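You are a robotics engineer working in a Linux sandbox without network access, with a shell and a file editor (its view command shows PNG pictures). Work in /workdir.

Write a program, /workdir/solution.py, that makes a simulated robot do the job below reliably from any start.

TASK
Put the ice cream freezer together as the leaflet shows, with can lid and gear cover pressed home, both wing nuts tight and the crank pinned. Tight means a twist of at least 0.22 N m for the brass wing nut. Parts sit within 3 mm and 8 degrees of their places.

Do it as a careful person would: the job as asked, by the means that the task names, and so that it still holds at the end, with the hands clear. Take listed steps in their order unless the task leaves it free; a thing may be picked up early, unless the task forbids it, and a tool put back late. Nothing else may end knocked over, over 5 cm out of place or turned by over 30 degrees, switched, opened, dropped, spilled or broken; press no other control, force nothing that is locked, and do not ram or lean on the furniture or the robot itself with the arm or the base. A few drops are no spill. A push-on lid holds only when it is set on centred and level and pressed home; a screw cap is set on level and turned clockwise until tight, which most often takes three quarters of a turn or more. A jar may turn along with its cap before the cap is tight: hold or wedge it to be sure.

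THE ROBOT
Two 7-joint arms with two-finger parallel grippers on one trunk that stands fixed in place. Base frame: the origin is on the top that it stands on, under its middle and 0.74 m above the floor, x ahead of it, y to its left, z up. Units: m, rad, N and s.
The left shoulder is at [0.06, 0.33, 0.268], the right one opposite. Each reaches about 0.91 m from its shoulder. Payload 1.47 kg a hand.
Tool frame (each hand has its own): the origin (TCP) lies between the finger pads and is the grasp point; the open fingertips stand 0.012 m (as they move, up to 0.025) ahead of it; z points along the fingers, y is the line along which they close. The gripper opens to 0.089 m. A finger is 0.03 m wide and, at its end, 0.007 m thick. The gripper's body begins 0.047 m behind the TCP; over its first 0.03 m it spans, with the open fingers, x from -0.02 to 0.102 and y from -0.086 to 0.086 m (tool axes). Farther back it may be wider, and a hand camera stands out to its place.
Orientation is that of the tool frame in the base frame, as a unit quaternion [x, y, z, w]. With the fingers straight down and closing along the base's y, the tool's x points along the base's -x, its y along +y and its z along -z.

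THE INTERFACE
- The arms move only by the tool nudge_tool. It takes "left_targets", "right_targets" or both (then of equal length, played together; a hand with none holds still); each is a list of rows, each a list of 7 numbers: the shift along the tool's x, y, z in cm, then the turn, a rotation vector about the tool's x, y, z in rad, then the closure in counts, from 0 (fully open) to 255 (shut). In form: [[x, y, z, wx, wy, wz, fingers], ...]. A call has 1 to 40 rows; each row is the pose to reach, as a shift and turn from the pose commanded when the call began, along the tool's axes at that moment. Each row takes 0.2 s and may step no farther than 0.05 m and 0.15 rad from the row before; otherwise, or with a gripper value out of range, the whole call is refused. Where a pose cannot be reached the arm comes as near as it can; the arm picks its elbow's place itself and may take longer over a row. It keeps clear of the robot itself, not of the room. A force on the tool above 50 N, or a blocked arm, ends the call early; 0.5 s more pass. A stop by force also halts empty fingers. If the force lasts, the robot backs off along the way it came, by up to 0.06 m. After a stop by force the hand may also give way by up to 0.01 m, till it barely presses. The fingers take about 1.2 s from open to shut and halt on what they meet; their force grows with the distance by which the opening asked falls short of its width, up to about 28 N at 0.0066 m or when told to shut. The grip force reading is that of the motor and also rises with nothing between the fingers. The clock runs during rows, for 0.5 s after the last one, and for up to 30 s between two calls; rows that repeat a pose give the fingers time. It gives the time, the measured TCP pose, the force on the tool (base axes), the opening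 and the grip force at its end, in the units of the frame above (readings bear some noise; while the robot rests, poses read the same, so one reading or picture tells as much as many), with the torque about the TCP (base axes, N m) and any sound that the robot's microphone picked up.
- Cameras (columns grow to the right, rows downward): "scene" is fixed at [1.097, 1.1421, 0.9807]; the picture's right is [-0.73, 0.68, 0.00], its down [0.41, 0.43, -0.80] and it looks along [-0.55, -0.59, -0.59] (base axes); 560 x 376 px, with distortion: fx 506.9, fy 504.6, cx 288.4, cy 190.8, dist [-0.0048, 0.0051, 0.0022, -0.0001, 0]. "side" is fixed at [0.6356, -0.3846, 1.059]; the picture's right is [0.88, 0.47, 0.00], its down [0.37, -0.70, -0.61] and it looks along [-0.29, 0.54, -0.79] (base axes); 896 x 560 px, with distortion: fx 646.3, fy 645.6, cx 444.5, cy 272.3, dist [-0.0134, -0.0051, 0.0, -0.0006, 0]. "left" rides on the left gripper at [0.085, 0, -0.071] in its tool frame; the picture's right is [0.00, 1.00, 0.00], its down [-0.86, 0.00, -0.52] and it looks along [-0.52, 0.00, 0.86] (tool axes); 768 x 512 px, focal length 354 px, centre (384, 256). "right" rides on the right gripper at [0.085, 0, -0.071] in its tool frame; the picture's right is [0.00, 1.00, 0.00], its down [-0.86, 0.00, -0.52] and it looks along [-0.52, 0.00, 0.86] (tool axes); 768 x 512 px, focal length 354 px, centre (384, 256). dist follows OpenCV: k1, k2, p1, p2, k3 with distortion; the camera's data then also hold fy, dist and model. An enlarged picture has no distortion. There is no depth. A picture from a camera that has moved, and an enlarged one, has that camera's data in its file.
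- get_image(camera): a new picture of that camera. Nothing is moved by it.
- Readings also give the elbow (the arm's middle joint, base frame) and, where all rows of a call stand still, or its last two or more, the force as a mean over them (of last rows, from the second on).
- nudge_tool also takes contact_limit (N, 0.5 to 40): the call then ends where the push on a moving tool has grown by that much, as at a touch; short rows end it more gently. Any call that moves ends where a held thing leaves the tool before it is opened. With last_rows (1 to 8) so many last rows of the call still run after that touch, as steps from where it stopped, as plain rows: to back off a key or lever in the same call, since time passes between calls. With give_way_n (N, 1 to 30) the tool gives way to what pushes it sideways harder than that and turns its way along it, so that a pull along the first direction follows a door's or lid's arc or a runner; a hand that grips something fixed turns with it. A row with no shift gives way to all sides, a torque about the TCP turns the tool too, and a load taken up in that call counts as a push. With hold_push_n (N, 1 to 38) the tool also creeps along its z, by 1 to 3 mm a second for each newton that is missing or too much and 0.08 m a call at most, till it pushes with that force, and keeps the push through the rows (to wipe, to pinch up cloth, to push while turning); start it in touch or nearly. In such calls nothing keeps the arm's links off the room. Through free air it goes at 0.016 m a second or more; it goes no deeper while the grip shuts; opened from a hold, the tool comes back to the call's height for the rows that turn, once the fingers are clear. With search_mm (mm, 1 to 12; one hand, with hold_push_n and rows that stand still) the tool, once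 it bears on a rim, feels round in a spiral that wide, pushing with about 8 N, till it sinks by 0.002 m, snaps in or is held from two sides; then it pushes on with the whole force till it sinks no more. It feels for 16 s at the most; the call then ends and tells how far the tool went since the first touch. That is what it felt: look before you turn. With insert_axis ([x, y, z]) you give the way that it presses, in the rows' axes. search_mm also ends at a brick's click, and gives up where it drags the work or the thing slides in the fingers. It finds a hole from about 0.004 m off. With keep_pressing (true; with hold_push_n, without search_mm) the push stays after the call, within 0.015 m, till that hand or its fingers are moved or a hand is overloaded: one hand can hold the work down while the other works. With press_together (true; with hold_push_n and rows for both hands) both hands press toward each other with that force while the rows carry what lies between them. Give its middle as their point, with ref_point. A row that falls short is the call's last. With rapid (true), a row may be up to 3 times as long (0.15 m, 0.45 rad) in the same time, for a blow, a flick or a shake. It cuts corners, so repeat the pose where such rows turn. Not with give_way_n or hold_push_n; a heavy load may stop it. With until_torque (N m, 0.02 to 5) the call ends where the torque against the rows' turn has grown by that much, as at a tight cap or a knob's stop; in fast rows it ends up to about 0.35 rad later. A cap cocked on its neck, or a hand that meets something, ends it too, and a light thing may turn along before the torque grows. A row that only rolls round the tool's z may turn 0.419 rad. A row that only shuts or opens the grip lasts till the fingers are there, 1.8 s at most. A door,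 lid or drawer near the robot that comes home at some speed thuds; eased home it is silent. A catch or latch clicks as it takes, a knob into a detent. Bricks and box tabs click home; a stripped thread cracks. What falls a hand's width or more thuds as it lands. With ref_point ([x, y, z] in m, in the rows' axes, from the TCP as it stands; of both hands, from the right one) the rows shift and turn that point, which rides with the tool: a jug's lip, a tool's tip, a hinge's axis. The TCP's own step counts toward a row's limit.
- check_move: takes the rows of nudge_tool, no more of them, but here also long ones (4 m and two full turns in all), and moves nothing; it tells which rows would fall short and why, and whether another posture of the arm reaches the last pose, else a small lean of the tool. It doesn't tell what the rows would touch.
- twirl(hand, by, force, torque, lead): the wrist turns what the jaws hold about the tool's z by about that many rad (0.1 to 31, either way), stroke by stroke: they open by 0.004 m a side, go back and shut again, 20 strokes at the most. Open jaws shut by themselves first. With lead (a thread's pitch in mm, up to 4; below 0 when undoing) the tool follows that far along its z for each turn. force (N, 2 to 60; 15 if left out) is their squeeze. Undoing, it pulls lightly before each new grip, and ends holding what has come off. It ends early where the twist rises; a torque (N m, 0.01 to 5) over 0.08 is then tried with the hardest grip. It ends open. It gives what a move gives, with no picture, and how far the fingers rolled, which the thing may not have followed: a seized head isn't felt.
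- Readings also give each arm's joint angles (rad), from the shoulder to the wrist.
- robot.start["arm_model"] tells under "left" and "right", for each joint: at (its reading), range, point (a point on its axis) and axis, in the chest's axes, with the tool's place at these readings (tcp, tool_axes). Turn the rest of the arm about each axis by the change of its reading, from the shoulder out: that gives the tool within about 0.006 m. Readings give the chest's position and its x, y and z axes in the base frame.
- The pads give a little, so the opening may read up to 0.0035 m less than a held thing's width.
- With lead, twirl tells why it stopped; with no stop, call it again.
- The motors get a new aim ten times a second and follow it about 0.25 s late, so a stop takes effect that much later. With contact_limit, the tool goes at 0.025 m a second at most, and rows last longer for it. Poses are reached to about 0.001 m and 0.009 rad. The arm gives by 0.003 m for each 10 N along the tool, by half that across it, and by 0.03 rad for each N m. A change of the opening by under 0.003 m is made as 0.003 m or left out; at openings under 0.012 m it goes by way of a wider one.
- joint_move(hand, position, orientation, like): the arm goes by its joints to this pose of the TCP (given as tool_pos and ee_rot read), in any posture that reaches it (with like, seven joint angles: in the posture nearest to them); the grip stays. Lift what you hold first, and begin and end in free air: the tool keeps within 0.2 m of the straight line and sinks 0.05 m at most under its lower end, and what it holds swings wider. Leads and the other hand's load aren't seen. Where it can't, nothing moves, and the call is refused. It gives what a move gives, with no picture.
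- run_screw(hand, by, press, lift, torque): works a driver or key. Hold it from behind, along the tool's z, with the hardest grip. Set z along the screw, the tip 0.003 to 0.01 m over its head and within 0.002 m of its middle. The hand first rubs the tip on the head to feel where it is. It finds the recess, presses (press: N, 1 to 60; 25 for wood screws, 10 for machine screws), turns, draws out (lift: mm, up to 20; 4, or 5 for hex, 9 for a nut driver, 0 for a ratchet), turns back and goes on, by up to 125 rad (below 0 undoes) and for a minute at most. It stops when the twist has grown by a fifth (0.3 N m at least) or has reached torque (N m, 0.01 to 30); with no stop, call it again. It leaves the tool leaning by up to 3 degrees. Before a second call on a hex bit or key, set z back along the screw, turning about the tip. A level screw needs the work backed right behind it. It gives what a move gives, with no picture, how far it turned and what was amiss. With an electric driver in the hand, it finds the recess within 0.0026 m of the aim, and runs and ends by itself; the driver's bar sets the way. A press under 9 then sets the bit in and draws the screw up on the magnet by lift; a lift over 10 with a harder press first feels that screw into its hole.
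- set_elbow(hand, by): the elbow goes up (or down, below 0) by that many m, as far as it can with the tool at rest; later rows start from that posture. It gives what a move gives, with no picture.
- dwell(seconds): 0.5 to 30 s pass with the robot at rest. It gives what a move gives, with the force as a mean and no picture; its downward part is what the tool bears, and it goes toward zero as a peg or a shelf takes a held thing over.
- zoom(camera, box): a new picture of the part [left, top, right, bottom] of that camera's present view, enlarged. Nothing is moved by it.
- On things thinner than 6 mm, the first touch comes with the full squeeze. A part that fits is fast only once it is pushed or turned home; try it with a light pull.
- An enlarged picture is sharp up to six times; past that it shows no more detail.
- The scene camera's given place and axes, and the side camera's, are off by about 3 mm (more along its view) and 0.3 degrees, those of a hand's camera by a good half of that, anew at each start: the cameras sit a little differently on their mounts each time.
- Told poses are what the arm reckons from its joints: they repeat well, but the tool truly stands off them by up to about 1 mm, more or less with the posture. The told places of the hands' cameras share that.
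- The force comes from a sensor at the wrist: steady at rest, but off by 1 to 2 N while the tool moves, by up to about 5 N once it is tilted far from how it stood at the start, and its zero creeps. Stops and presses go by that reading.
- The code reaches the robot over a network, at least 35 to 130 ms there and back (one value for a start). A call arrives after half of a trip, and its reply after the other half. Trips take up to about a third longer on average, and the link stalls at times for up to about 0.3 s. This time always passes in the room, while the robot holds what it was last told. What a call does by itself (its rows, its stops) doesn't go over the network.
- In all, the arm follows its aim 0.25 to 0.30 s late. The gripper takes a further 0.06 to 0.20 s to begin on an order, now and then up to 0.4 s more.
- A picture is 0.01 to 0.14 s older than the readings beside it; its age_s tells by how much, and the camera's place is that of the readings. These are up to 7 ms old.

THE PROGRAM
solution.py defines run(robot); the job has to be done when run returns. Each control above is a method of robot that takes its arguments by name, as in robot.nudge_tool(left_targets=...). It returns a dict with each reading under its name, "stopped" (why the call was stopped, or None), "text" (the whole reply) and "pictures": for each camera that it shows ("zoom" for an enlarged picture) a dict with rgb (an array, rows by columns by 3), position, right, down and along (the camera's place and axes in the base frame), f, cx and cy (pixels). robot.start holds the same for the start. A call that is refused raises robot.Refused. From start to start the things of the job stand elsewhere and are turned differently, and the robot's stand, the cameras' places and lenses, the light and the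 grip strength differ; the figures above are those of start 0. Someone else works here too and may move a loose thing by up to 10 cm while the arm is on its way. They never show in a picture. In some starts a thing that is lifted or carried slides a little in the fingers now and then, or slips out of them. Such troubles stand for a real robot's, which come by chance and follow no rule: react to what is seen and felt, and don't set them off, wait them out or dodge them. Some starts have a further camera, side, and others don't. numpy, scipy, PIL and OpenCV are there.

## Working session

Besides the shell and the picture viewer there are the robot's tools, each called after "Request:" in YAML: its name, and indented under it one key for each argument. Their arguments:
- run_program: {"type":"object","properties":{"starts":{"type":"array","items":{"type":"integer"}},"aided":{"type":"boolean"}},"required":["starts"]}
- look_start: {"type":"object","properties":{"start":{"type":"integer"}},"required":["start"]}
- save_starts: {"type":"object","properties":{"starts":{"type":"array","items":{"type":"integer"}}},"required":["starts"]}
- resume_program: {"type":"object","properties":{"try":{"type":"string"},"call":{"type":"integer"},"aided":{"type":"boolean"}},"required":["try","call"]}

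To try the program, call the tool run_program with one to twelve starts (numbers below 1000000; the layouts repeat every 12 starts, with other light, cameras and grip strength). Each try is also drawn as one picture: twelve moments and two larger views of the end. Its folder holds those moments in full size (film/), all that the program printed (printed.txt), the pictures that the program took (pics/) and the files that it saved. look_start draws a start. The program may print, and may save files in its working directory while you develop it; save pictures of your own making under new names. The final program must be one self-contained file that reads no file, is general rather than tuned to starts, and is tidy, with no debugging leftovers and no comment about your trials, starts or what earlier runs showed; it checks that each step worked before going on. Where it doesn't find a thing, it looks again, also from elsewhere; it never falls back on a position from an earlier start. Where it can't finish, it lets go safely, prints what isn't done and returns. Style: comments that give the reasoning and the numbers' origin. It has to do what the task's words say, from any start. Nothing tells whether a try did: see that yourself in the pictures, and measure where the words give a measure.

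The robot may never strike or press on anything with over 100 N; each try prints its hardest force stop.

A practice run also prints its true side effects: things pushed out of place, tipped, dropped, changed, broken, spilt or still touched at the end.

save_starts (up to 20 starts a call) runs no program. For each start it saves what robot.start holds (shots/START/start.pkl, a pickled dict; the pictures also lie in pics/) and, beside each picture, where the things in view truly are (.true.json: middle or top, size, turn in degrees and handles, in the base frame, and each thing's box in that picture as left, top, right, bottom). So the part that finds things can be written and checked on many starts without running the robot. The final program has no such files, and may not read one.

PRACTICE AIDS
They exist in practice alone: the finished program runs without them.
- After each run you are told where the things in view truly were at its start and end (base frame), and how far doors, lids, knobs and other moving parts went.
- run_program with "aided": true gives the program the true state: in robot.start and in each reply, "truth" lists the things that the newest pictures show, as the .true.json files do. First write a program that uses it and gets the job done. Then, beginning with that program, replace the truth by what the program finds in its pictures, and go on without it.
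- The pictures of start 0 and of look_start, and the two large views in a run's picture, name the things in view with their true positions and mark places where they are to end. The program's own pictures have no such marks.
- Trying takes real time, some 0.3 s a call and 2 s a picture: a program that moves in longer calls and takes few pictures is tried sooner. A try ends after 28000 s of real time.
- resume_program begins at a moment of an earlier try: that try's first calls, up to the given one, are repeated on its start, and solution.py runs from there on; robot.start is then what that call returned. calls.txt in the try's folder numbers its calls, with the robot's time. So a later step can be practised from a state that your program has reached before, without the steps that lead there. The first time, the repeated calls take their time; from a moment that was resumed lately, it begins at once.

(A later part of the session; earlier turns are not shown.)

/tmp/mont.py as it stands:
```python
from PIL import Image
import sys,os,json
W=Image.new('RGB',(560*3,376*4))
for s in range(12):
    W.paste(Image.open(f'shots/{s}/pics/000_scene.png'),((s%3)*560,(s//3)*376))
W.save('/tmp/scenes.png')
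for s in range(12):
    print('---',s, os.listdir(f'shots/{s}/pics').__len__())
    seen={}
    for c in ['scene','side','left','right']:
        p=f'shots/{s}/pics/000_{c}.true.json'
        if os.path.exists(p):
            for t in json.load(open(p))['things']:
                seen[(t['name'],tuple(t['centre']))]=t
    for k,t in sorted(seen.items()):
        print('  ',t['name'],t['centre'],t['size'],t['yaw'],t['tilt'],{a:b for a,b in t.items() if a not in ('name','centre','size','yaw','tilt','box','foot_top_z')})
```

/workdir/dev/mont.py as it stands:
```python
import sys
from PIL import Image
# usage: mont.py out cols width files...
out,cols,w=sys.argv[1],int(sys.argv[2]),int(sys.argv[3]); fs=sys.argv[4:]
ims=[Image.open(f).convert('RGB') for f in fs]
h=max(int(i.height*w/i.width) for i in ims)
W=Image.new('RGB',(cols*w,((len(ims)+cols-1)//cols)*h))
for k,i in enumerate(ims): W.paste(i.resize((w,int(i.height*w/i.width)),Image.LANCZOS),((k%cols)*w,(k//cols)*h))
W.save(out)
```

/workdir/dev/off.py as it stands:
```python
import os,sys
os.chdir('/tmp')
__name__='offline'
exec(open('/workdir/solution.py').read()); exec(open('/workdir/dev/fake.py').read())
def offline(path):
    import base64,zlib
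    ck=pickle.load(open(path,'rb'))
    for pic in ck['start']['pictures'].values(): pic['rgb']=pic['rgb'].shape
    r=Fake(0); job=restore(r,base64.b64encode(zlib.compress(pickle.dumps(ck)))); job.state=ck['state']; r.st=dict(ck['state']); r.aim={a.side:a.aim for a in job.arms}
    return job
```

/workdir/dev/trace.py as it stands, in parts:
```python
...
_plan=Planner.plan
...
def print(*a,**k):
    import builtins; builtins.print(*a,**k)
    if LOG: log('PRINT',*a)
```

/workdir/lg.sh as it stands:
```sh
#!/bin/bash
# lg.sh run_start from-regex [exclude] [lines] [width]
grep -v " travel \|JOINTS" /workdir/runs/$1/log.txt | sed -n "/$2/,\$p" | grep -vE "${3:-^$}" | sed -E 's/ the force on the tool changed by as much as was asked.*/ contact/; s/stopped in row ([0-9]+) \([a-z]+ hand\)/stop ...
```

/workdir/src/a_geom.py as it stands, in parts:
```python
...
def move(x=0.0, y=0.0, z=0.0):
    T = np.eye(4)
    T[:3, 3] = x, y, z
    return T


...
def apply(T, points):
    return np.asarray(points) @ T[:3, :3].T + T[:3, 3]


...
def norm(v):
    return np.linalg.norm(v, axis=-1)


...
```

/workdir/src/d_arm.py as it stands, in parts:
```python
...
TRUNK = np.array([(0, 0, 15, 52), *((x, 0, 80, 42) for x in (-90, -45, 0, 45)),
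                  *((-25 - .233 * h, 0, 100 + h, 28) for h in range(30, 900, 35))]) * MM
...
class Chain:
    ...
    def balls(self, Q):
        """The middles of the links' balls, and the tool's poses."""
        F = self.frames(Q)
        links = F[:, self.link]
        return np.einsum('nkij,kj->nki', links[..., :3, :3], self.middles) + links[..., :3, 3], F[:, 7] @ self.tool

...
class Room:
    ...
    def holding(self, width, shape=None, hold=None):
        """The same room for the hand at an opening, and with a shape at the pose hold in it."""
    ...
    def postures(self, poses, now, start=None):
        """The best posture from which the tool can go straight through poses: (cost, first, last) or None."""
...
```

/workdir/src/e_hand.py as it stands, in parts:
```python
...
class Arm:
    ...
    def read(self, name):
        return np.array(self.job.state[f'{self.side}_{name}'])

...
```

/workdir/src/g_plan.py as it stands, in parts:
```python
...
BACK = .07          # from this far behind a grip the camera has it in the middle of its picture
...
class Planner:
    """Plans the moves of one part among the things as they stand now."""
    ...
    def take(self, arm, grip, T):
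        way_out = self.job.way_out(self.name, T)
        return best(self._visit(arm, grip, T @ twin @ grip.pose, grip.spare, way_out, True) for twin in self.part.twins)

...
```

```bash
cd /workdir; ./lg.sh 030_start32 "INSTALL dasher" "jaws|detect|examine|sight [lr] " 62 160; grep -n "above\|force stop\|stopped" runs/030_start32/log.txt | grep -v "as much as" | cut -c1-250 | head
```

```text
#### INSTALL dasher
PLAN dasher cost 3.4 right grip 5 stop False 5.7s
 fit#14 locate dasher n=1 q=[0.59] d= [-0.7 1.31 0.24] r= [0.13 -0.01 0.21]
 fit#15 locate dasher n=1 q=[0.6] d= [-0.64 1.23 0.23] r= [0.15 0.04 0.23]
86 t=183.3 fetch r [418.3 -92.5 70.9] F [-1.2 -0.3 -0.2] Mz -0.14 w=28.8 
 fit#16 locate dasher n=1 q=[0.66] d= [-0.38 1.42 0.3] r= [-0. 0.05 -0.03]
89 t=187.6 fetch r [412.5 -71.7 42.5] F [-1. -0.3 -0.1] Mz -0.13 w=28.8 cl6 
91 t=190.9 lift r [412.5 -72.4 82.4] F [-1.3 -0.5 -1.6] Mz -0.16 w=8.8 
 fit#17 inspect dasher n=1 q=[0.36] d= [0.03 0.16 -0.] r= [-0.12 0.02 0.42]
 fit#18 inspect dasher n=1 q=[0.42] d= [0.66 -0.06 -0.1] r= [-0.24 -0.24 0.31]
 fit#19 inspect dasher n=1 q=[0.41] d= [1.29 0.03 -0.48] r= [0.07 -10.19 -0.29]
 fit#20 inspect dasher n=1 q=[0.16] d= [1.89 0.2 1.52] r= [0.04 16.42 0.11]
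 fit#21 inspect dasher n=1 q=[0.22] d= [-2.17 -0.05 -1.82] r= [0.28 -10.65 0.39]
 fit#22 inspect dasher n=1 q=[0.19] d= [-1.95 0.06 -0.2] r= [0.09 11.2 0.28]
 fit#23 inspect dasher n=1 q=[0.1] d= [1.47 0.09 2.15] r= [0.07 -4.71 0.07]
 fit#24 inspect dasher n=1 q=[0.09] d= [-3.61 0.04 -1.17] r= [0.09 12.64 0.43]
 fit#25 sight can n=2 q=[0.94 0.84] d= [0.41 -0.46 -0.06] r= [-0.05 -0.03 0.]
106 t=223.5 insert r [291.4 198.5 382.1] F [-1. -0.7 -1.4] Mz -0.21 w=8.8 
 fit#26 inspect dasher n=1 q=[0.22] d= [-0.1 -0.14 -0.12] r= [0.25 -0.47 0.31]
 fit#27 inspect dasher n=1 q=[0.22] d= [-1.34 0.07 -1.27] r= [0.25 1.62 0.59]
 fit#28 inspect dasher n=1 q=[0.3] d= [-0.63 -0.22 -0.58] r= [0.27 -4.37 0.38]
 fit#29 inspect dasher n=1 q=[0.28] d= [-1.13 -0.11 -0.94] r= [-0.23 14.31 -0.26]
 fit#30 inspect dasher n=1 q=[0.24] d= [-0.52 -0.08 -1.32] r= [0.13 -14.46 0.65]
 fit#31 inspect dasher n=1 q=[0.1] d= [-2.36 -0.07 -1.71] r= [-0.27 10.76 -0.28]
 fit#32 inspect dasher n=1 q=[0.14] d= [2.44 -0.06 3.33] r= [-0.25 -12.86 -0.2]
 fit#33 inspect dasher n=1 q=[0.14] d= [-3.88 0.12 -1.33] r= [-0.35 14.32 -0.7]
108 t=227.4 insert r [291.3 198.4 373.6] F [-1.1 -0.7 -1.4] Mz -0.21 w=8.8 
109 t=232.8 insert r [292. 198.9 348.7] F [-1.2 -0.8 -1.1] Mz -0.24 w=8.8 cl5 stop23: contact
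110 t=236.5 insert r [291.1 197.3 334.8] F [-1. -1.2 1.2] Mz -0.2 w=8.8 cl5 stop15: contact
111 t=238.2 insert r [292.5 197.6 334.6] F [-1. -1.3 0.8] Mz -0.17 w=8.8 cl5 stop5: contact
112 t=255.6 insert r [293.2 196. 330.5] F [1.1 -4.5 5.7] Mz -0.23 w=8.8 {'hold_push_n': 7, 'search_mm': 3, 'insert_axis': [-0.8228544635809706, 0.00792739632724
113 t=257.4 insert r [293. 195.3 330.5] F [-0.8 -1.3 0.5] Mz -0.2 w=8.8 cl5 stop5: contact
114 t=259.0 insert r [293.3 195.2 330.3] F [-0.4 -1.6 0.8] Mz -0.22 w=8.8 cl5 stop4: contact
SHORT dasher 111.5 lean [0. 0. 0.]
PRINT the dasher does not go home; trying again
115 t=264.8 mount r [293.6 195.6 428.5] F [-1. -0.7 -1.5] Mz -0.21 w=8.8 
 fit#34 sight can n=2 q=[0.9 0.36] d= [-0.58 0.3 0.3] r= [-0.05 0.02 0.]
125 t=281.0 insert r [285.6 196.7 382.] F [-2. -0.4 -1.6] Mz -0.28 w=8.8 
 fit#35 inspect dasher n=1 q=[0.15] d= [0.02 0.05 0.] r= [-0.34 -0.29 -0.47]
 fit#36 inspect dasher n=1 q=[0.27] d= [0.11 -0.02 -0.2] r= [0.04 8.85 -0.13]
 fit#37 inspect dasher n=1 q=[0.19] d= [-3.89 -0.16 -5.25] r= [0.58 0.07 0.19]
 fit#38 inspect dasher n=1 q=[0.19] d= [-6.61 0.05 -7.49] r= [-0.17 13.46 -0.31]
 fit#39 inspect dasher n=1 q=[0.36] d= [-3.91 0.13 -4.16] r= [0.12 -7.67 -0.08]
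 fit#40 inspect dasher n=1 q=[0.11] d= [-3.03 0.02 -2.31] r= [-0.07 17.04 -0.09]
 fit#41 inspect dasher n=1 q=[0.19] d= [0.44 0.35 0.98] r= [0.65 0.06 0.44]
 fit#42 inspect dasher n=1 q=[0.08] d= [-0.82 -0.07 1.06] r= [0.06 5.76 0.31]
127 t=283.7 insert r [286.1 196.7 374.2] F [-1.9 -0.4 -1.5] Mz -0.27 w=8.8 
128 t=289.5 insert r [285.8 197. 340.4] F [-2.1 -0.6 -1.2] Mz -0.29 w=8.8 cl5 stop25: contact
129 t=291.3 insert r [286.2 196.9 340.3] F [-1.9 -0.6 0.1] Mz -0.28 w=8.8 cl5 stop5: contact
130 t=308.7 insert r [286.2 195.9 333.4] F [-2.3 -4. 5.9] Mz -0.29 w=8.8 {'hold_push_n': 7, 'search_mm': 3, 'insert_axis': [-0.8219274545490423, 0.0037561384929
131 t=310.4 insert r [286.5 196.1 333.] F [-1.9 -1. -0.1] Mz -0.26 w=8.8 cl5 stop5: contact
132 t=312.2 insert r [286. 195.8 333.] F [-1.9 -0.8 -0.1] Mz -0.29 w=8.8 cl5 stop5: contact
SHORT dasher 114.1 lean [0. 0. 0.]
PRINT the dasher does not go home; trying again
133 t=317.8 mount r [286.3 196.4 429.2] F [-1.9 -0.5 -1.8] Mz -0.28 w=8.8 
 fit#43 sight can n=2 q=[0.93 0.94] d= [0.51 0.43 -0.2] r= [0.07 -0.04 -0.]
145 t=338.1 insert r [295.6 202.8 382.4] F [0. -1.1 -1.1] Mz -0.17 w=8.5 
 fit#44 inspect dasher n=1 q=[0.14] d= [0.03 -0.02 0.02] r= [0.51 0.24 0.08]
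 fit#45 inspect dasher n=1 q=[0.31] d= [-1.31 0.02 -1.18] r= [0.27 5.3 0.1]
 fit#46 inspect dasher n=1 q=[0.24] d= [-5.68 -0.18 -6.52] r= [0.67 1.09 0.16]
 fit#47 inspect dasher n=1 q=[0.19] d= [-0.91 0.03 -1.18] r= [-0.08 15.37 -0.01]
 fit#48 inspect dasher n=1 q=[0.23] d= [-5.7 -0.03 -7.26] r= [0.37 -10.16 -0.06]
182:150 t=354.9 insert r [293.2 200.5 344.1] F [ 0.1 -1.  -1.3] M [ 0.1  -0.06 -0.15] w=8.5 {'hold_push_n': 7, 'search_mm': 3, 'insert_axis': [-0.7687872623370551, -0.00044239194109186, 0.639504456237908]} the right tool went since the first touch: [
726:638 t=1363.5 travel r [471.2 -46.4 148.1] F [-1.8 -0.5  1.9] M [ 0.05  0.   -0.14] w=8.8  stopped in row 11 (right hand): the force on the tool passed its limit at 57 N (the readings are from after the stop); the commanded pose is now the measure
727:PRINT the right arm was stopped on its way
```

```bash
cd /workdir; ./lg.sh 030_start35 "INSTALL can" "jaws|sight [lr] " 75 150
```

```text
#### INSTALL can
PLAN can cost 1.4 left grip 1 stop False 5.1s
 fit#6 locate can n=1 q=[0.66] d= [-0.93 -0.42 0.28] r= [-0.19 -0.06 -0.]
47 t=88.0 fetch l [305.4 39.3 191.5] F [0.2 0.1 0.] Mz 0.02 w=25.2 
 fit#7 locate can n=1 q=[0.61] d= [0.03 0.17 0.42] r= [0.06 -0.01 -0.]
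50 t=93.3 fetch l [305.6 39.6 157.] F [0.3 0.1 0.] Mz 0. w=25.2 cl6 
52 t=97.0 lift l [305.8 39.5 197.8] F [0.4 0.1 -3.] Mz 0. w=4.8 
 fit#8 inspect can n=1 q=[0.71] d= [-0.01 0.02 -0.24] r= [-0.11 -0.03 -0.25]
 fit#9 inspect can n=1 q=[0.69] d= [-0.12 0.09 -0.28] r= [-0.09 -0.02 -0.1]
 fit#10 sight tub n=3 q=[0.46 0.63 0.64] d= [-0.09 -0.13 0.17] r= [-0. -0.02 -0.17]
68 t=135.8 insert l [322.5 212.2 372.5] F [0.5 0.2 -2.9] Mz 0. w=4.8 
 fit#11 inspect can n=1 q=[0.77] d= [0.03 -0.01 -0.12] r= [-0.49 0.14 0.22]
 fit#12 inspect can n=1 q=[0.78] d= [0.13 -0.02 -0.11] r= [-0.47 0.13 0.09]
70 t=137.7 insert l [323.1 211.7 365.2] F [0.4 0.2 -2.8] Mz 0.01 w=4.8 
71 t=146.6 insert l [323.1 211.6 261.5] F [0.3 0.3 -2.8] Mz 0.02 w=4.8 cl5 
72 t=154.2 insert l [323.5 211.6 184.3] F [0.4 0.3 -2.4] Mz 0.01 w=4.8 cl5 stop34: contact
73 t=155.8 insert l [323.6 211.4 184.3] F [0.4 0.2 -2.4] Mz 0.01 w=4.8 cl5 stop4: contact
74 t=173.2 insert l [322.7 212.4 184.1] F [-1. -1.9 6.2] Mz 0.04 w=4.8 {'hold_push_n': 7, 'search_mm': 3, 'insert_axis': [0.002645718985547475, 0.0088
75 t=175.0 insert l [323.3 213.4 184.] F [0.2 -0.5 -1.5] Mz 0.03 w=4.8 cl5 stop5: contact
SHORT can 3.391 lean [0. 0. 0.]
PRINT the can does not go home; trying again
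76 t=183.8 mount l [321.4 212.3 342.1] F [0.4 0.2 -3.1] Mz 0. w=4.8 
77 t=186.9 mount l [321.5 212.6 385.3] F [0.4 0.1 -2.9] Mz 0.01 w=4.8 
 fit#13 sight tub n=3 q=[0.51 0.58 0.65] d= [-0.24 -0.03 -0.19] r= [-0.08 0.03 0.09]
87 t=202.5 insert l [306.9 191.9 372.4] F [0.3 0.2 -3.1] Mz 0.02 w=4.8 
 fit#14 inspect can n=1 q=[0.52] d= [0.15 0.83 0.9] r= [-0.82 -0.03 0.42]
 fit#15 inspect can n=1 q=[0.73] d= [-0.16 0.02 2.76] r= [-0.04 0.19 0.14]
89 t=204.9 insert l [307.2 192. 367.6] F [0.5 0.2 -2.9] Mz 0.01 w=4.8 
90 t=213.8 insert l [307.7 192.8 264.3] F [0.4 0.3 -2.8] Mz 0. w=4.8 cl5 
91 t=221.8 insert l [308.7 192.6 184.3] F [0.5 0.1 -2.2] Mz 0.02 w=4.8 cl5 stop35: contact
SHORT can 1.164 lean [0. 0. 0.]
93 t=225.2 release l [308.3 192.6 204.1] F [0.4 0.2 -0.2] Mz 0. w=11.9 
94 t=226.5 release l [309. 192.5 254.1] F [0.5 0.2 0.4] Mz 0. w=11.9 
 fit#16 locate can n=1 q=[0.55] d= [1.73 0.81 0.03] r= [0.1 -0.12 0.]
 fit#17 locate can n=1 q=[0.57] d= [2.1 -0.15 0.3] r= [-0.64 -0.33 0.]
PLAN can cost 0.3 left grip 1 stop False 6.3s
 fit#18 locate can n=1 q=[0.53] d= [-0.54 0.19 0.11] r= [0.04 0. -0.]
 fit#19 locate can n=1 q=[0.54] d= [-0.45 0.17 0.59] r= [0.11 0.05 0.]
101 t=240.3 fetch l [309.2 192.2 216.9] F [0.4 0.2 0.1] Mz 0.01 w=25.8 
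 fit#20 locate can n=1 q=[0.52] d= [0.13 -0.19 -0.18] r= [-0.06 0.09 -0.]
 fit#21 locate can n=1 q=[0.52] d= [0.1 -0.22 -0.23] r= [-0.09 0.1 -0.]
104 t=244.9 fetch l [310. 192.7 181.4] F [0.3 0.2 0.] Mz 0.01 w=25.8 cl6 
106 t=248.4 lift l [309.4 193. 236.] F [0.6 0.6 0.] Mz 0. w=0.0 stop6: the held thing left the tool; the commanded pose is now the measured one
PRINT the can is not where it was; trying again
107 t=251.3 recover l [308.9 192.6 285.8] F [0.5 0.3 -0.2] Mz 0. w=0.0 cl15 
 fit#22 examine can n=2 q=[0.48 0.57] d= [0.12 -0.13 0.81] r= [-0.03 -0.11 -0.]
 fit#23 examine can n=2 q=[0.51 0.57] d= [0.16 0.15 1.17] r= [0.1 -0.15 -0.]
RESULT can in tub [0.2 -0.2 24.8] [-0. -0.1 -30.] t=262 wall 1023
#### INSTALL dasher
PLAN dasher cost 2.0 left grip 4 stop False 8.0s
 fit#24 locate dasher n=1 q=[0.63] d= [-1.24 -0.09 -0.08] r= [-0.18 -0.2 -0.74]
120 t=279.9 fetch l [455.4 -0. 71.2] F [0.5 0.4 0.] Mz 0.04 w=28.6 
 fit#25 locate dasher n=1 q=[0.56] d= [-0.2 0.04 0.06] r= [0.03 -0.11 -0.1]
 fit#26 locate dasher n=1 q=[0.58] d= [-0.15 -0.15 0.47] r= [-0.13 -0.01 -0.13]
123 t=284.5 fetch l [453.7 20.5 42.7] F [0.4 0.2 -0.2] Mz 0.04 w=28.6 cl6 
125 t=287.7 lift l [453.9 19.6 82.2] F [0.5 0.3 -1.5] Mz 0.03 w=8.8 
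 fit#27 inspect dasher n=1 q=[0.62] d= [0.07 -0.07 -0.07] r= [0.21 0.06 0.04]
 fit#28 inspect dasher n=1 q=[0.64] d= [0.14 -0.06 -0.17] r= [0.22 -0. 0.03]
PRINT the dasher is not where it was; trying again
128 t=295.4 recover l [466.6 -18.9 202.7] F [0.6 0.4 -0.1] Mz 0.04 w=0.0 cl15 
 detect dasher 2 True [450. 88. 32.] 0.5s
 detect dasher 2 True [450. 88. 32.] 0.5s
 fit#29 examine dasher n=2 q=[0.56 0.57] d= [-0.03 0.05 0.18] r= [-0.2 -0.05 -0.07]
 fit#30 examine dasher n=2 q=[0.58 0.56] d= [0.24 -0.11 0.79] r= [-0.54 -0.07 0.11]
PLAN dasher cost 1.8 left grip 4 stop False 7.5s
 fit#31 locate dasher n=1 q=[0.62] d= [0.52 0.32 0.08] r= [-0.17 -0.12 -0.29]
144 t=325.6 fetch l [455.7 -19.4 72.] F [0.5 0.2 0.1] Mz 0.03 w=28.6 
 fit#32 locate dasher n=1 q=[0.58] d= [0.49 -0.2 -0.14] r= [0.03 0.23 -0.06]
 fit#33 locate dasher n=1 q=[0.6] d= [0.49 -0.1 -0.3] r= [0.19 0.24 -0.05]
147 t=330.1 fetch l [455.1 0.8 42.5] F [0.5 0.4 0.] Mz 0.04 w=28.6 cl6 
149 t=333.6 lift l [454.8 0.9 82.9] F [0.5 0.5 -1.8] Mz 0.04 w=8.8 
 fit#34 inspect dasher n=1 q=[0.6] d= [0.02 -0.07 0.07] r= [0.03 0.13 -0.36]
 fit#35 inspect dasher n=1 q=[0.6] d= [-0.03 -0.08 0.2] r= [0.05 0.21 -0.33]
 fit#36 sight can n=0 q=[] d= [0. 0. 0.] r= [0. 0. 0.]
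 fit#37 sight can n=0 q=[] d= [0. 0. 0.] r= [0. 0. 0.]
```

```bash
cd /workdir; python3 dev/mont.py /tmp/m.jpg 3 500 runs/030_start32/f017_dasher.jpg runs/030_start32/f018_dasher.jpg runs/030_start32/f026_dasher.jpg runs/030_start32/f028_dasher.jpg runs/030_start35/f027_dasher.jpg runs/030_start24/f016_dasher.jpg
```

```text
(no output)
```

View /tmp/m.jpg

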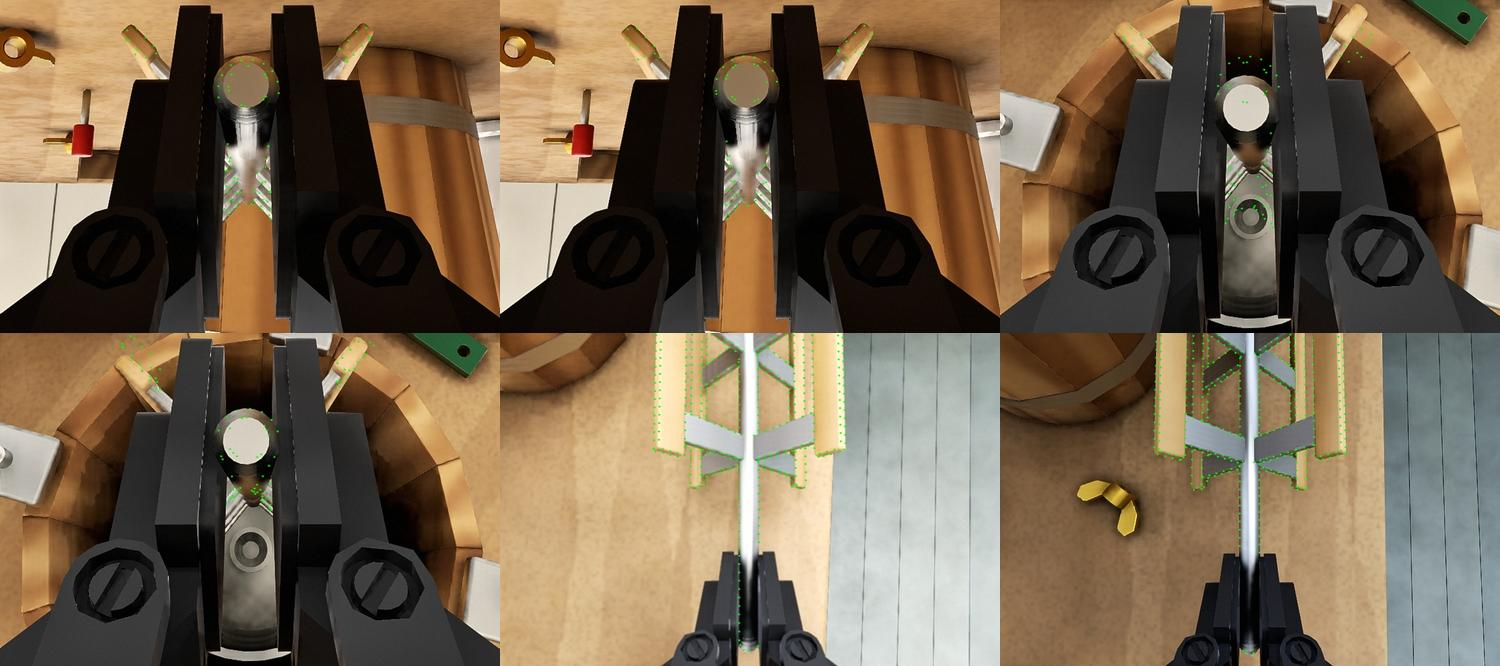

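```bash
cd /workdir; for f in runs/0*/log.txt; do grep -n "left the tool\|thud" $f | sed -E 's/ +/ /g; s/ M \[[^]]*\]//; s/; the commanded pose is now the measured one//' | cut -c1-170 | sed "s|^|$(echo $f | cut -c6-17) |"; done; grep -B6 "dasher is not where" runs/030_start24/log.txt | head -8 | sed -E 's/ +/ /g' | cut -c1-200; python3 dev/mont.py /tmp/m.jpg 2 700 runs/030_start35/f005_tub.jpg runs/030_start35/f016_can.jpg runs/030_start24/film.png runs/030_start35/film.png
```

```text
011_start10/ 66:54 t=100.2 travel l [273. 30.1 311.8] F [ 1.2 8.9 -12.2] w=0.0 stopped (left hand): the held thing left the tool
012_start10/ 6:55 t=102.8 travel l [292.8 22.8 370.6] F [-0.6 0.7 4.2] w=0.0 stopped (left hand): the held thing left the tool
018_start10/ 58:225 t=366.5 travel l [256.3 -12.6 83.9] F [ 0. -0.7 1. ] w=17.0 stopped in row 15 (left hand): the held thing left the tool
020_start2/l 145:110 t=220.8 travel l [320.4 -50.6 208.9] F [ 0.5 -0.4 0.3] w=0.0 heard: thud | stopped in row 13 (left hand): the held thing left the tool
020_start2/l 274:220 t=397.3 travel r [433.5 118.6 128.6] F [ 0.4 0. -0.3] w=14.8 stopped in row 4 (right hand): the held thing left the tool
022_start7/l 7:246 t=408.5 jaws l [171.5 189.1 237.9] F [-2.5 -0.9 0.9] w=16.4 stopped in row 1 (left hand): the held thing left the tool
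023_start7/l 178:468 t=858.1 travel l [286.7 580.7 141.9] F [-0.1 -0.2 0.7] w=0.0 stopped in row 9 (left hand): the held thing left the tool
024_start7/l 20:473 t=873.3 travel l [373. 380.3 255.8] F [-0.2 -0.2 0.9] w=0.0 heard: thud | stopped in row 5 (left hand): the held thing left the tool
030_start24/ 265:244 t=439.5 travel l [301.5 270.6 453.5] F [ 0.2 -0.2 0. ] w=0.0 heard: thud | stopped in row 6 (left hand): the held thing left the tool
030_start35/ 113:106 t=248.4 lift l [309.4 193. 236. ] F [0.6 0.6 0. ] w=0.0 stopped in row 6 (left hand): the held thing left the tool
030_start35/ 136:127 t=292.5 travel l [465.9 10.1 162.1] F [ 0.1 0.4 -0.2] w=0.0 heard: thud | stopped in row 5 (left hand): the held thing left the tool
030_start35/ 338:324 t=603.8 travel l [197.4 254.4 358.9] F [ 0.4 0.4 -0.2] w=0.0 stopped in row 4 (left hand): the held thing left the tool
030_start35/ 340:325 t=606.6 recover l [185.9 240.7 405.7] F [ 0.4 0.3 -0.1] w=0.0 {'contact_limit': 15} heard: thud
239 t=430.6 travel l [280.4 254.2 421.4] F [ 0.2 -0.5 -1.5] M [ 0.12 -0.04 -0.05] w=8.8 
240 t=432.8 travel l [282.4 261.8 423.3] F [ 0. -0.3 -1.4] M [ 0.14 -0.08 -0.04] w=8.8 
241 t=434.0 travel l [282.4 261.7 423.4] F [ 0.2 -0.3 -1.4] M [ 0.14 -0.06 -0.03] w=8.8 
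242 t=436.0 travel l [289.6 265.6 434.2] F [ 0.2 -0.1 -1.5] M [ 0.13 -0.07 -0.03] w=8.8 
243 t=437.2 travel l [289.5 265.5 434.2] F [ 0.1 -0.1 -1.2] M [ 0.13 -0.09 -0.03] w=8.8 
244 t=439.5 travel l [301.5 270.6 453.5] F [ 0.2 -0.2 0. ] M [ 0.02 0.03 -0.04] w=0.0 heard: thud | stopped in row 6 (left hand): the held thing left the tool; the commanded pose is now the measured o
PRINT the dasher is not where it was; trying again
```

View /tmp/m.jpg

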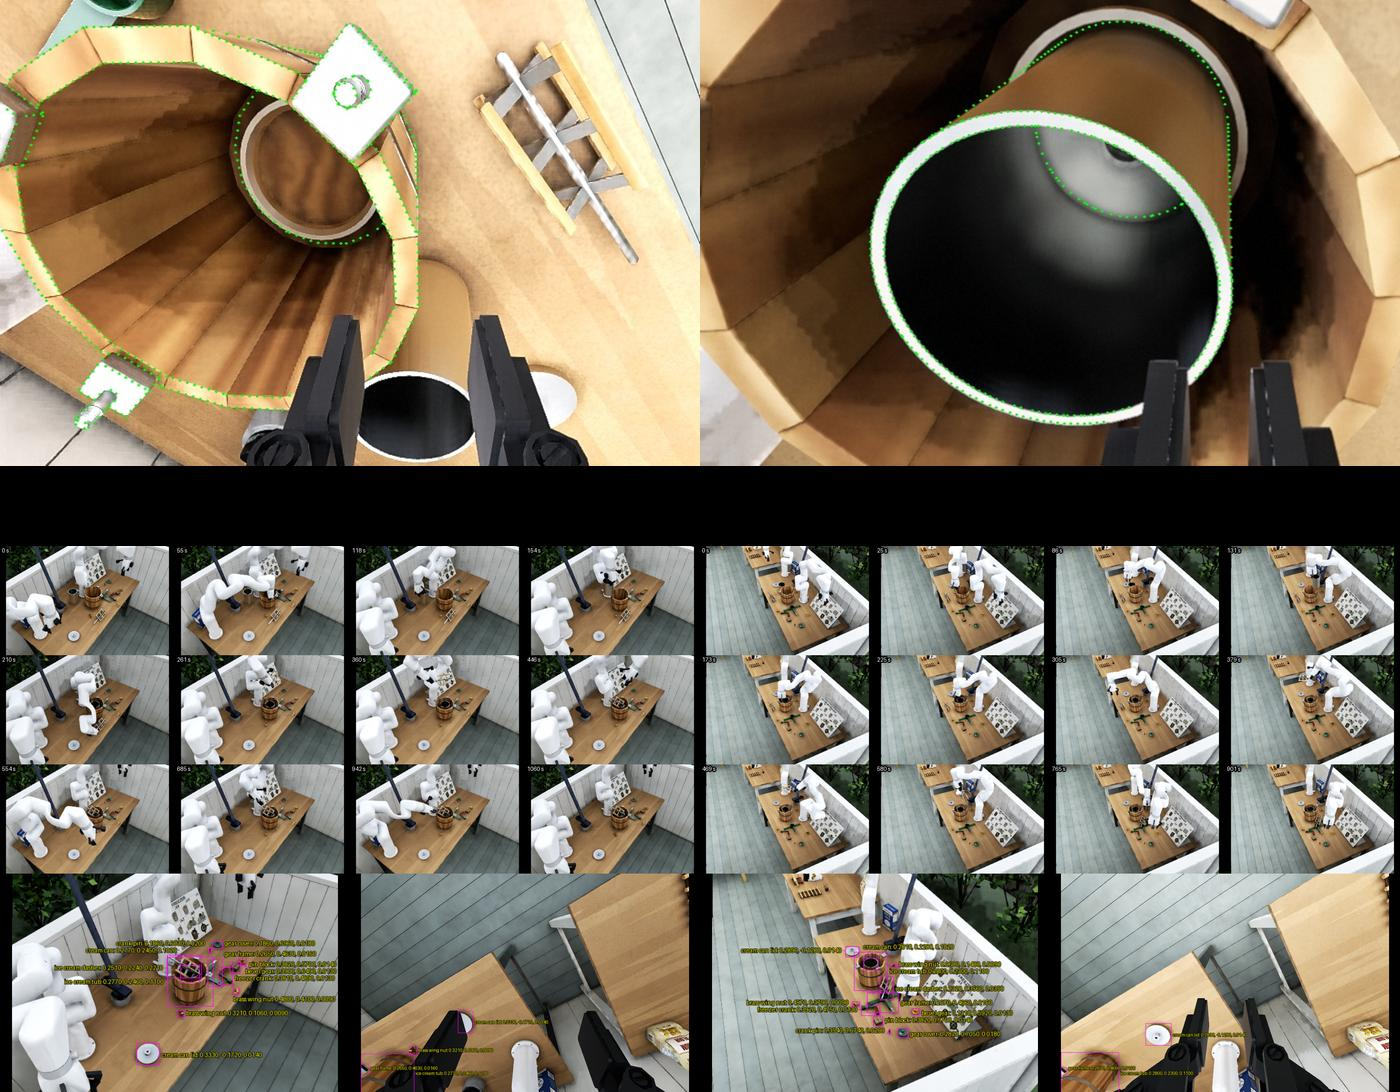

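```bash
cd /workdir; ./lg.sh 030_start35 "^325 " "jaws|sight [lr] |recover" 42 150; ls runs/030_start35/f*dasher.jpg | tail -22 | tr '\n' ' '
```

```text
 detect tub 2 True [280. 229. 109.] 0.6s
 detect tub 2 True [280. 229. 109.] 0.8s
 fit#44 examine tub n=2 q=[0.49 0.51] d= [-0.05 -0.09 -0.68] r= [-0.05 0.03 0.04]
 detect dasher 2 True [195. 310. 32.] 0.4s
 detect dasher 2 True [195. 309. 32.] 0.4s
 fit#45 examine dasher n=2 q=[0.51 0.14] d= [0.11 0.2 -0.04] r= [0.14 0.03 0.04]
 fit#46 examine dasher n=2 q=[0.39 0.32] d= [-0.15 1.27 1.79] r= [2.31 -2.39 0.94]
PLAN dasher cost 6.0 right grip 5 stop False 8.7s
 fit#47 locate dasher n=1 q=[0.35] d= [0.64 1.92 0.36] r= [0.27 -0.47 -0.05]
 fit#48 locate dasher n=1 q=[0.54] d= [-0.26 1.22 1.01] r= [1.33 -1.24 0.93]
359 t=688.8 fetch r [126.1 225.2 68.3] F [0. 1. -0.2] Mz -0.06 w=28.6 
 fit#49 locate dasher n=1 q=[0.43] d= [-0.31 -0.71 -0.12] r= [-0.06 0.07 0.3]
 fit#50 locate dasher n=1 q=[0.36] d= [-1.61 0.98 -0.8] r= [-9.35 7.54 1.3]
362 t=693.4 fetch r [136.1 237.5 45.5] F [0.3 0.8 -0.1] Mz -0.02 w=28.6 cl6 right hand out of reach, approached as far as the arm can: row 9 (row 9: t
PRINT the fingers meet something beside the dasher; trying again
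PLAN dasher cost 4.9 right grip 4 stop False 8.5s
 fit#51 locate dasher n=1 q=[0.59] d= [0.28 0.48 0.27] r= [0.05 -0.34 -0.33]
 fit#52 locate dasher n=1 q=[0.6] d= [0.29 0.47 0.31] r= [0.16 -0.49 -0.35]
369 t=717.4 fetch r [125.4 225.2 67.3] F [0.2 1.1 0.1] Mz -0.05 w=28.6 
 fit#53 locate dasher n=1 q=[0.6] d= [-0.2 -0.1 0.13] r= [0.18 0. 0.27]
372 t=721.8 fetch r [136.4 237.9 45.6] F [0.4 0.7 -0.3] Mz -0.01 w=28.6 cl6 right hand out of reach, approached as far as the arm can: row 9 (row 9: t
PRINT the fingers meet something beside the dasher; trying again
PLAN dasher cost 8.1 right grip 4 stop False 8.2s
 fit#54 locate dasher n=1 q=[0.62] d= [-0.08 0.08 -0.16] r= [-0.15 -0.03 -0.13]
378 t=738.2 fetch r [125.5 224.8 67.2] F [0.4 1. -0.2] Mz -0.03 w=28.6 
 fit#55 locate dasher n=1 q=[0.58] d= [0.09 -0.12 -0.08] r= [0.04 0.04 0.02]
 fit#56 locate dasher n=1 q=[0.57] d= [0.1 -0.1 -0.09] r= [0.03 0.04 0.02]
381 t=742.7 fetch r [135.9 237.7 46.] F [0.4 0.8 -0.2] Mz -0.02 w=28.6 cl6 right hand out of reach, approached as far as the arm can: row 8 (row 8: th
PRINT the fingers meet something beside the dasher; trying again
PLAN dasher cost 8.9 left grip 5 stop False 9.2s
 fit#57 locate dasher n=1 q=[0.45] d= [0.73 -0.04 0.2] r= [-0.07 0.02 -0.22]
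 fit#58 locate dasher n=1 q=[0.46] d= [0.13 -0.79 0.51] r= [-0.02 0.27 -0.13]
PRINT the dasher lies otherwise than was thought; trying again
PLAN dasher cost 9.6 right grip 5 stop False 10.1s
 fit#59 locate dasher n=1 q=[0.53] d= [-1.33 -0.57 -0.05] r= [-0.12 0.21 0.25]
 fit#60 locate dasher n=1 q=[0.26] d= [-2.17 0.45 -2.96] r= [-11.5 8.45 4.74]
403 t=819.8 fetch r [125.5 224.5 68.4] F [0.7 1. -0.3] Mz 0. w=28.6 
 fit#61 locate dasher n=1 q=[0.41] d= [0.16 0.1 0.16] r= [0.02 -0.11 0.05]
 fit#62 locate dasher n=1 q=[0.28] d= [-0.9 0.47 -1.33] r= [-7.9 6.57 2.98]
406 t=824.4 fetch r [136.8 237.7 45.6] F [0.4 0.9 -0.4] Mz -0.02 w=28.6 cl6 right hand out of reach, approached as far as the arm can: row 9 (row 9: t
PRINT the fingers meet something beside the dasher; trying again
PLAN dasher cost 12.0 right grip 5 stop False 14.5s
runs/030_start35/f047_dasher.jpg runs/030_start35/f048_dasher.jpg runs/030_start35/f049_dasher.jpg runs/030_start35/f050_dasher.jpg runs/030_start35/f051_dasher.jpg runs/030_start35/f052_dasher.jpg runs/030_start35/f053_dasher.jpg runs/030_start35/f054_dasher.jpg runs/030_start35/f055_dasher.jpg runs/030_start35/f056_dasher.jpg runs/030_start35/f057_dasher.jpg runs/030_start35/f058_dasher.jpg runs/030_start35/f059_dasher.jpg runs/030_start35/f060_dasher.jpg runs/030_start35/f061_dasher.jpg runs/030_start35/f062_dasher.jpg runs/030_start35/f063_dasher.jpg runs/030_start35/f064_dasher.jpg runs/030_start35/f065_dasher.jpg runs/030_start35/f066_dasher.jpg runs/030_start35/f067_dasher.jpg runs/030_start35/f068_dasher.jpg 
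```

```bash
cd /workdir; grep -h "out of reach" runs/0*/log.txt | sed -E 's/ +/ /g; s/ F \[.*w=[0-9.]+//' | cut -c1-330 | awk '!s[substr($0,length($0)-90)]++' | head; grep -c "REFUSED" runs/030*/log.txt | tr '\n' ' '; grep -h REFUSED runs/0*/log.txt | cut -c1-250 | head -5; for n in 24 26 27 32 35; do du -sh runs/030_start$n/pics | cut -f1; done; python3 -c "
from PIL import Image; import glob,collections
print(collections.Counter((f.split('_')[-1],Image.open(f).size) for f in glob.glob('/workdir/runs/030_start35/pics/*.png')))"
```

```text
362 t=693.4 fetch r [136.1 237.5 45.5] {'contact_limit': 6} right hand out of reach, approached as far as the arm can: row 9 (row 9: the arm would meet the robot's body; short by 0.006 m and 0.0 rad)
372 t=721.8 fetch r [136.4 237.9 45.6] {'contact_limit': 6} right hand out of reach, approached as far as the arm can: row 9 (row 9: the arm would meet the robot's body; short by 0.007 m and 0.0 rad)
381 t=742.7 fetch r [135.9 237.7 46. ] {'contact_limit': 6} right hand out of reach, approached as far as the arm can: row 8 (row 8: the arm would meet the robot's body; short by 0.003 m and 0.0 rad)
runs/030_start24/log.txt:0 runs/030_start25/log.txt:0 runs/030_start26/log.txt:0 runs/030_start27/log.txt:0 runs/030_start28/log.txt:0 runs/030_start29/log.txt:0 runs/030_start30/log.txt:0 runs/030_start31/log.txt:0 runs/030_start32/log.txt:0 runs/030_start33/log.txt:0 runs/030_start34/log.txt:0 runs/030_start35/log.txt:0 118M
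148M
164M
47M
44M
Counter({('zoom.png', (768, 512)): 50, ('left.png', (768, 512)): 23, ('right.png', (768, 512)): 6, ('zoom.png', (896, 563)): 4, ('zoom.png', (560, 375)): 4, ('scene.png', (560, 376)): 1, ('side.png', (896, 560)): 1})
```

```bash
cd /workdir; ls runs/030_start35/ck* | tr '\n' ' '; cat > /tmp/t.py <<'E'
exec(open('/workdir/dev/off.py').read())
import glob
f=[p for p in sorted(glob.glob('/workdir/runs/030_start35/ck_03*'))][-3]; print(f)
job=offline(f); P=Planner(job,'dasher'); c,take,stop=_plan(P); arm=take.arm; print(arm.side,take.tool[:3,3],take.posture,'other',arm.other.joints)
room=arm.room(['dasher']).holding(.0286)
_,_,q=room.postures([take.tool@move(z=-BACK),take.tool],arm.joints,take.posture); print(q)
mid,tool=arm.chain.balls(q[None]); mid=mid[0]; hand=apply(tool[0],room.hand[:,:3])
for nm,a,r in(('link',mid,arm.chain.radii),('hand',hand,room.hand[:,3])):
    d=norm(a[:,None]-room.bodies[:,:3])-r[:,None]-room.bodies[:,3]
    if nm=='link': d[arm.chain.link<2]=9
    for k in np.argsort(d.ravel())[:3]:
        i,j=np.unravel_index(k,d.shape); print(nm,arm.chain.link[i] if nm=='link' else room.hand[i],a[i],'body',j,len(TRUNK),room.bodies[j],round(d[i,j]*1e3))
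E
python3 /tmp/t.py
```

```text
runs/030_start35/ck_0041_can.pkl runs/030_start35/ck_0096_can.pkl runs/030_start35/ck_0107_can.pkl runs/030_start35/ck_0114_dasher.pkl runs/030_start35/ck_0128_dasher.pkl runs/030_start35/ck_0325_dasher.pkl runs/030_start35/ck_0363_dasher.pkl runs/030_start35/ck_0373_dasher.pkl runs/030_start35/ck_0382_dasher.pkl runs/030_start35/ck_0392_dasher.pkl runs/030_start35/ck_0407_dasher.pkl runs/030_start35/ck_0416_dasher.pkl runs/030_start35/ck_survey.pkl /workdir/runs/030_start35/ck_0373_dasher.pkl
right [0.139 0.241 0.04 ] [ 1.412  0.267  0.099  2.243 -1.387  0.389  1.873] other [ 0.613 -0.168 -1.576  1.599 -0.019  1.501  0.01 ]
[ 1.404  0.493  0.046  2.073 -1.567  0.345  2.013]
link 6 [0.043 0.123 0.241] body 43 30 [0.005 0.25  0.262 0.047] 41
link 6 [0.059 0.143 0.208] body 43 30 [0.005 0.25  0.262 0.047] 42
link 6 [0.059 0.143 0.208] body 39 30 [0.017 0.268 0.264 0.049] 52
hand [ 0.    -0.055 -0.052  0.01 ] [0.077 0.252 0.081] body 30 30 [0.06  0.33  0.025 0.068] 20
hand [ 0.    -0.036 -0.034  0.011] [0.098 0.248 0.067] body 30 30 [0.06  0.33  0.025 0.068] 20
hand [ 0.    -0.055 -0.052  0.01 ] [0.077 0.252 0.081] body 31 30 [0.06  0.33  0.07  0.049] 22
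```

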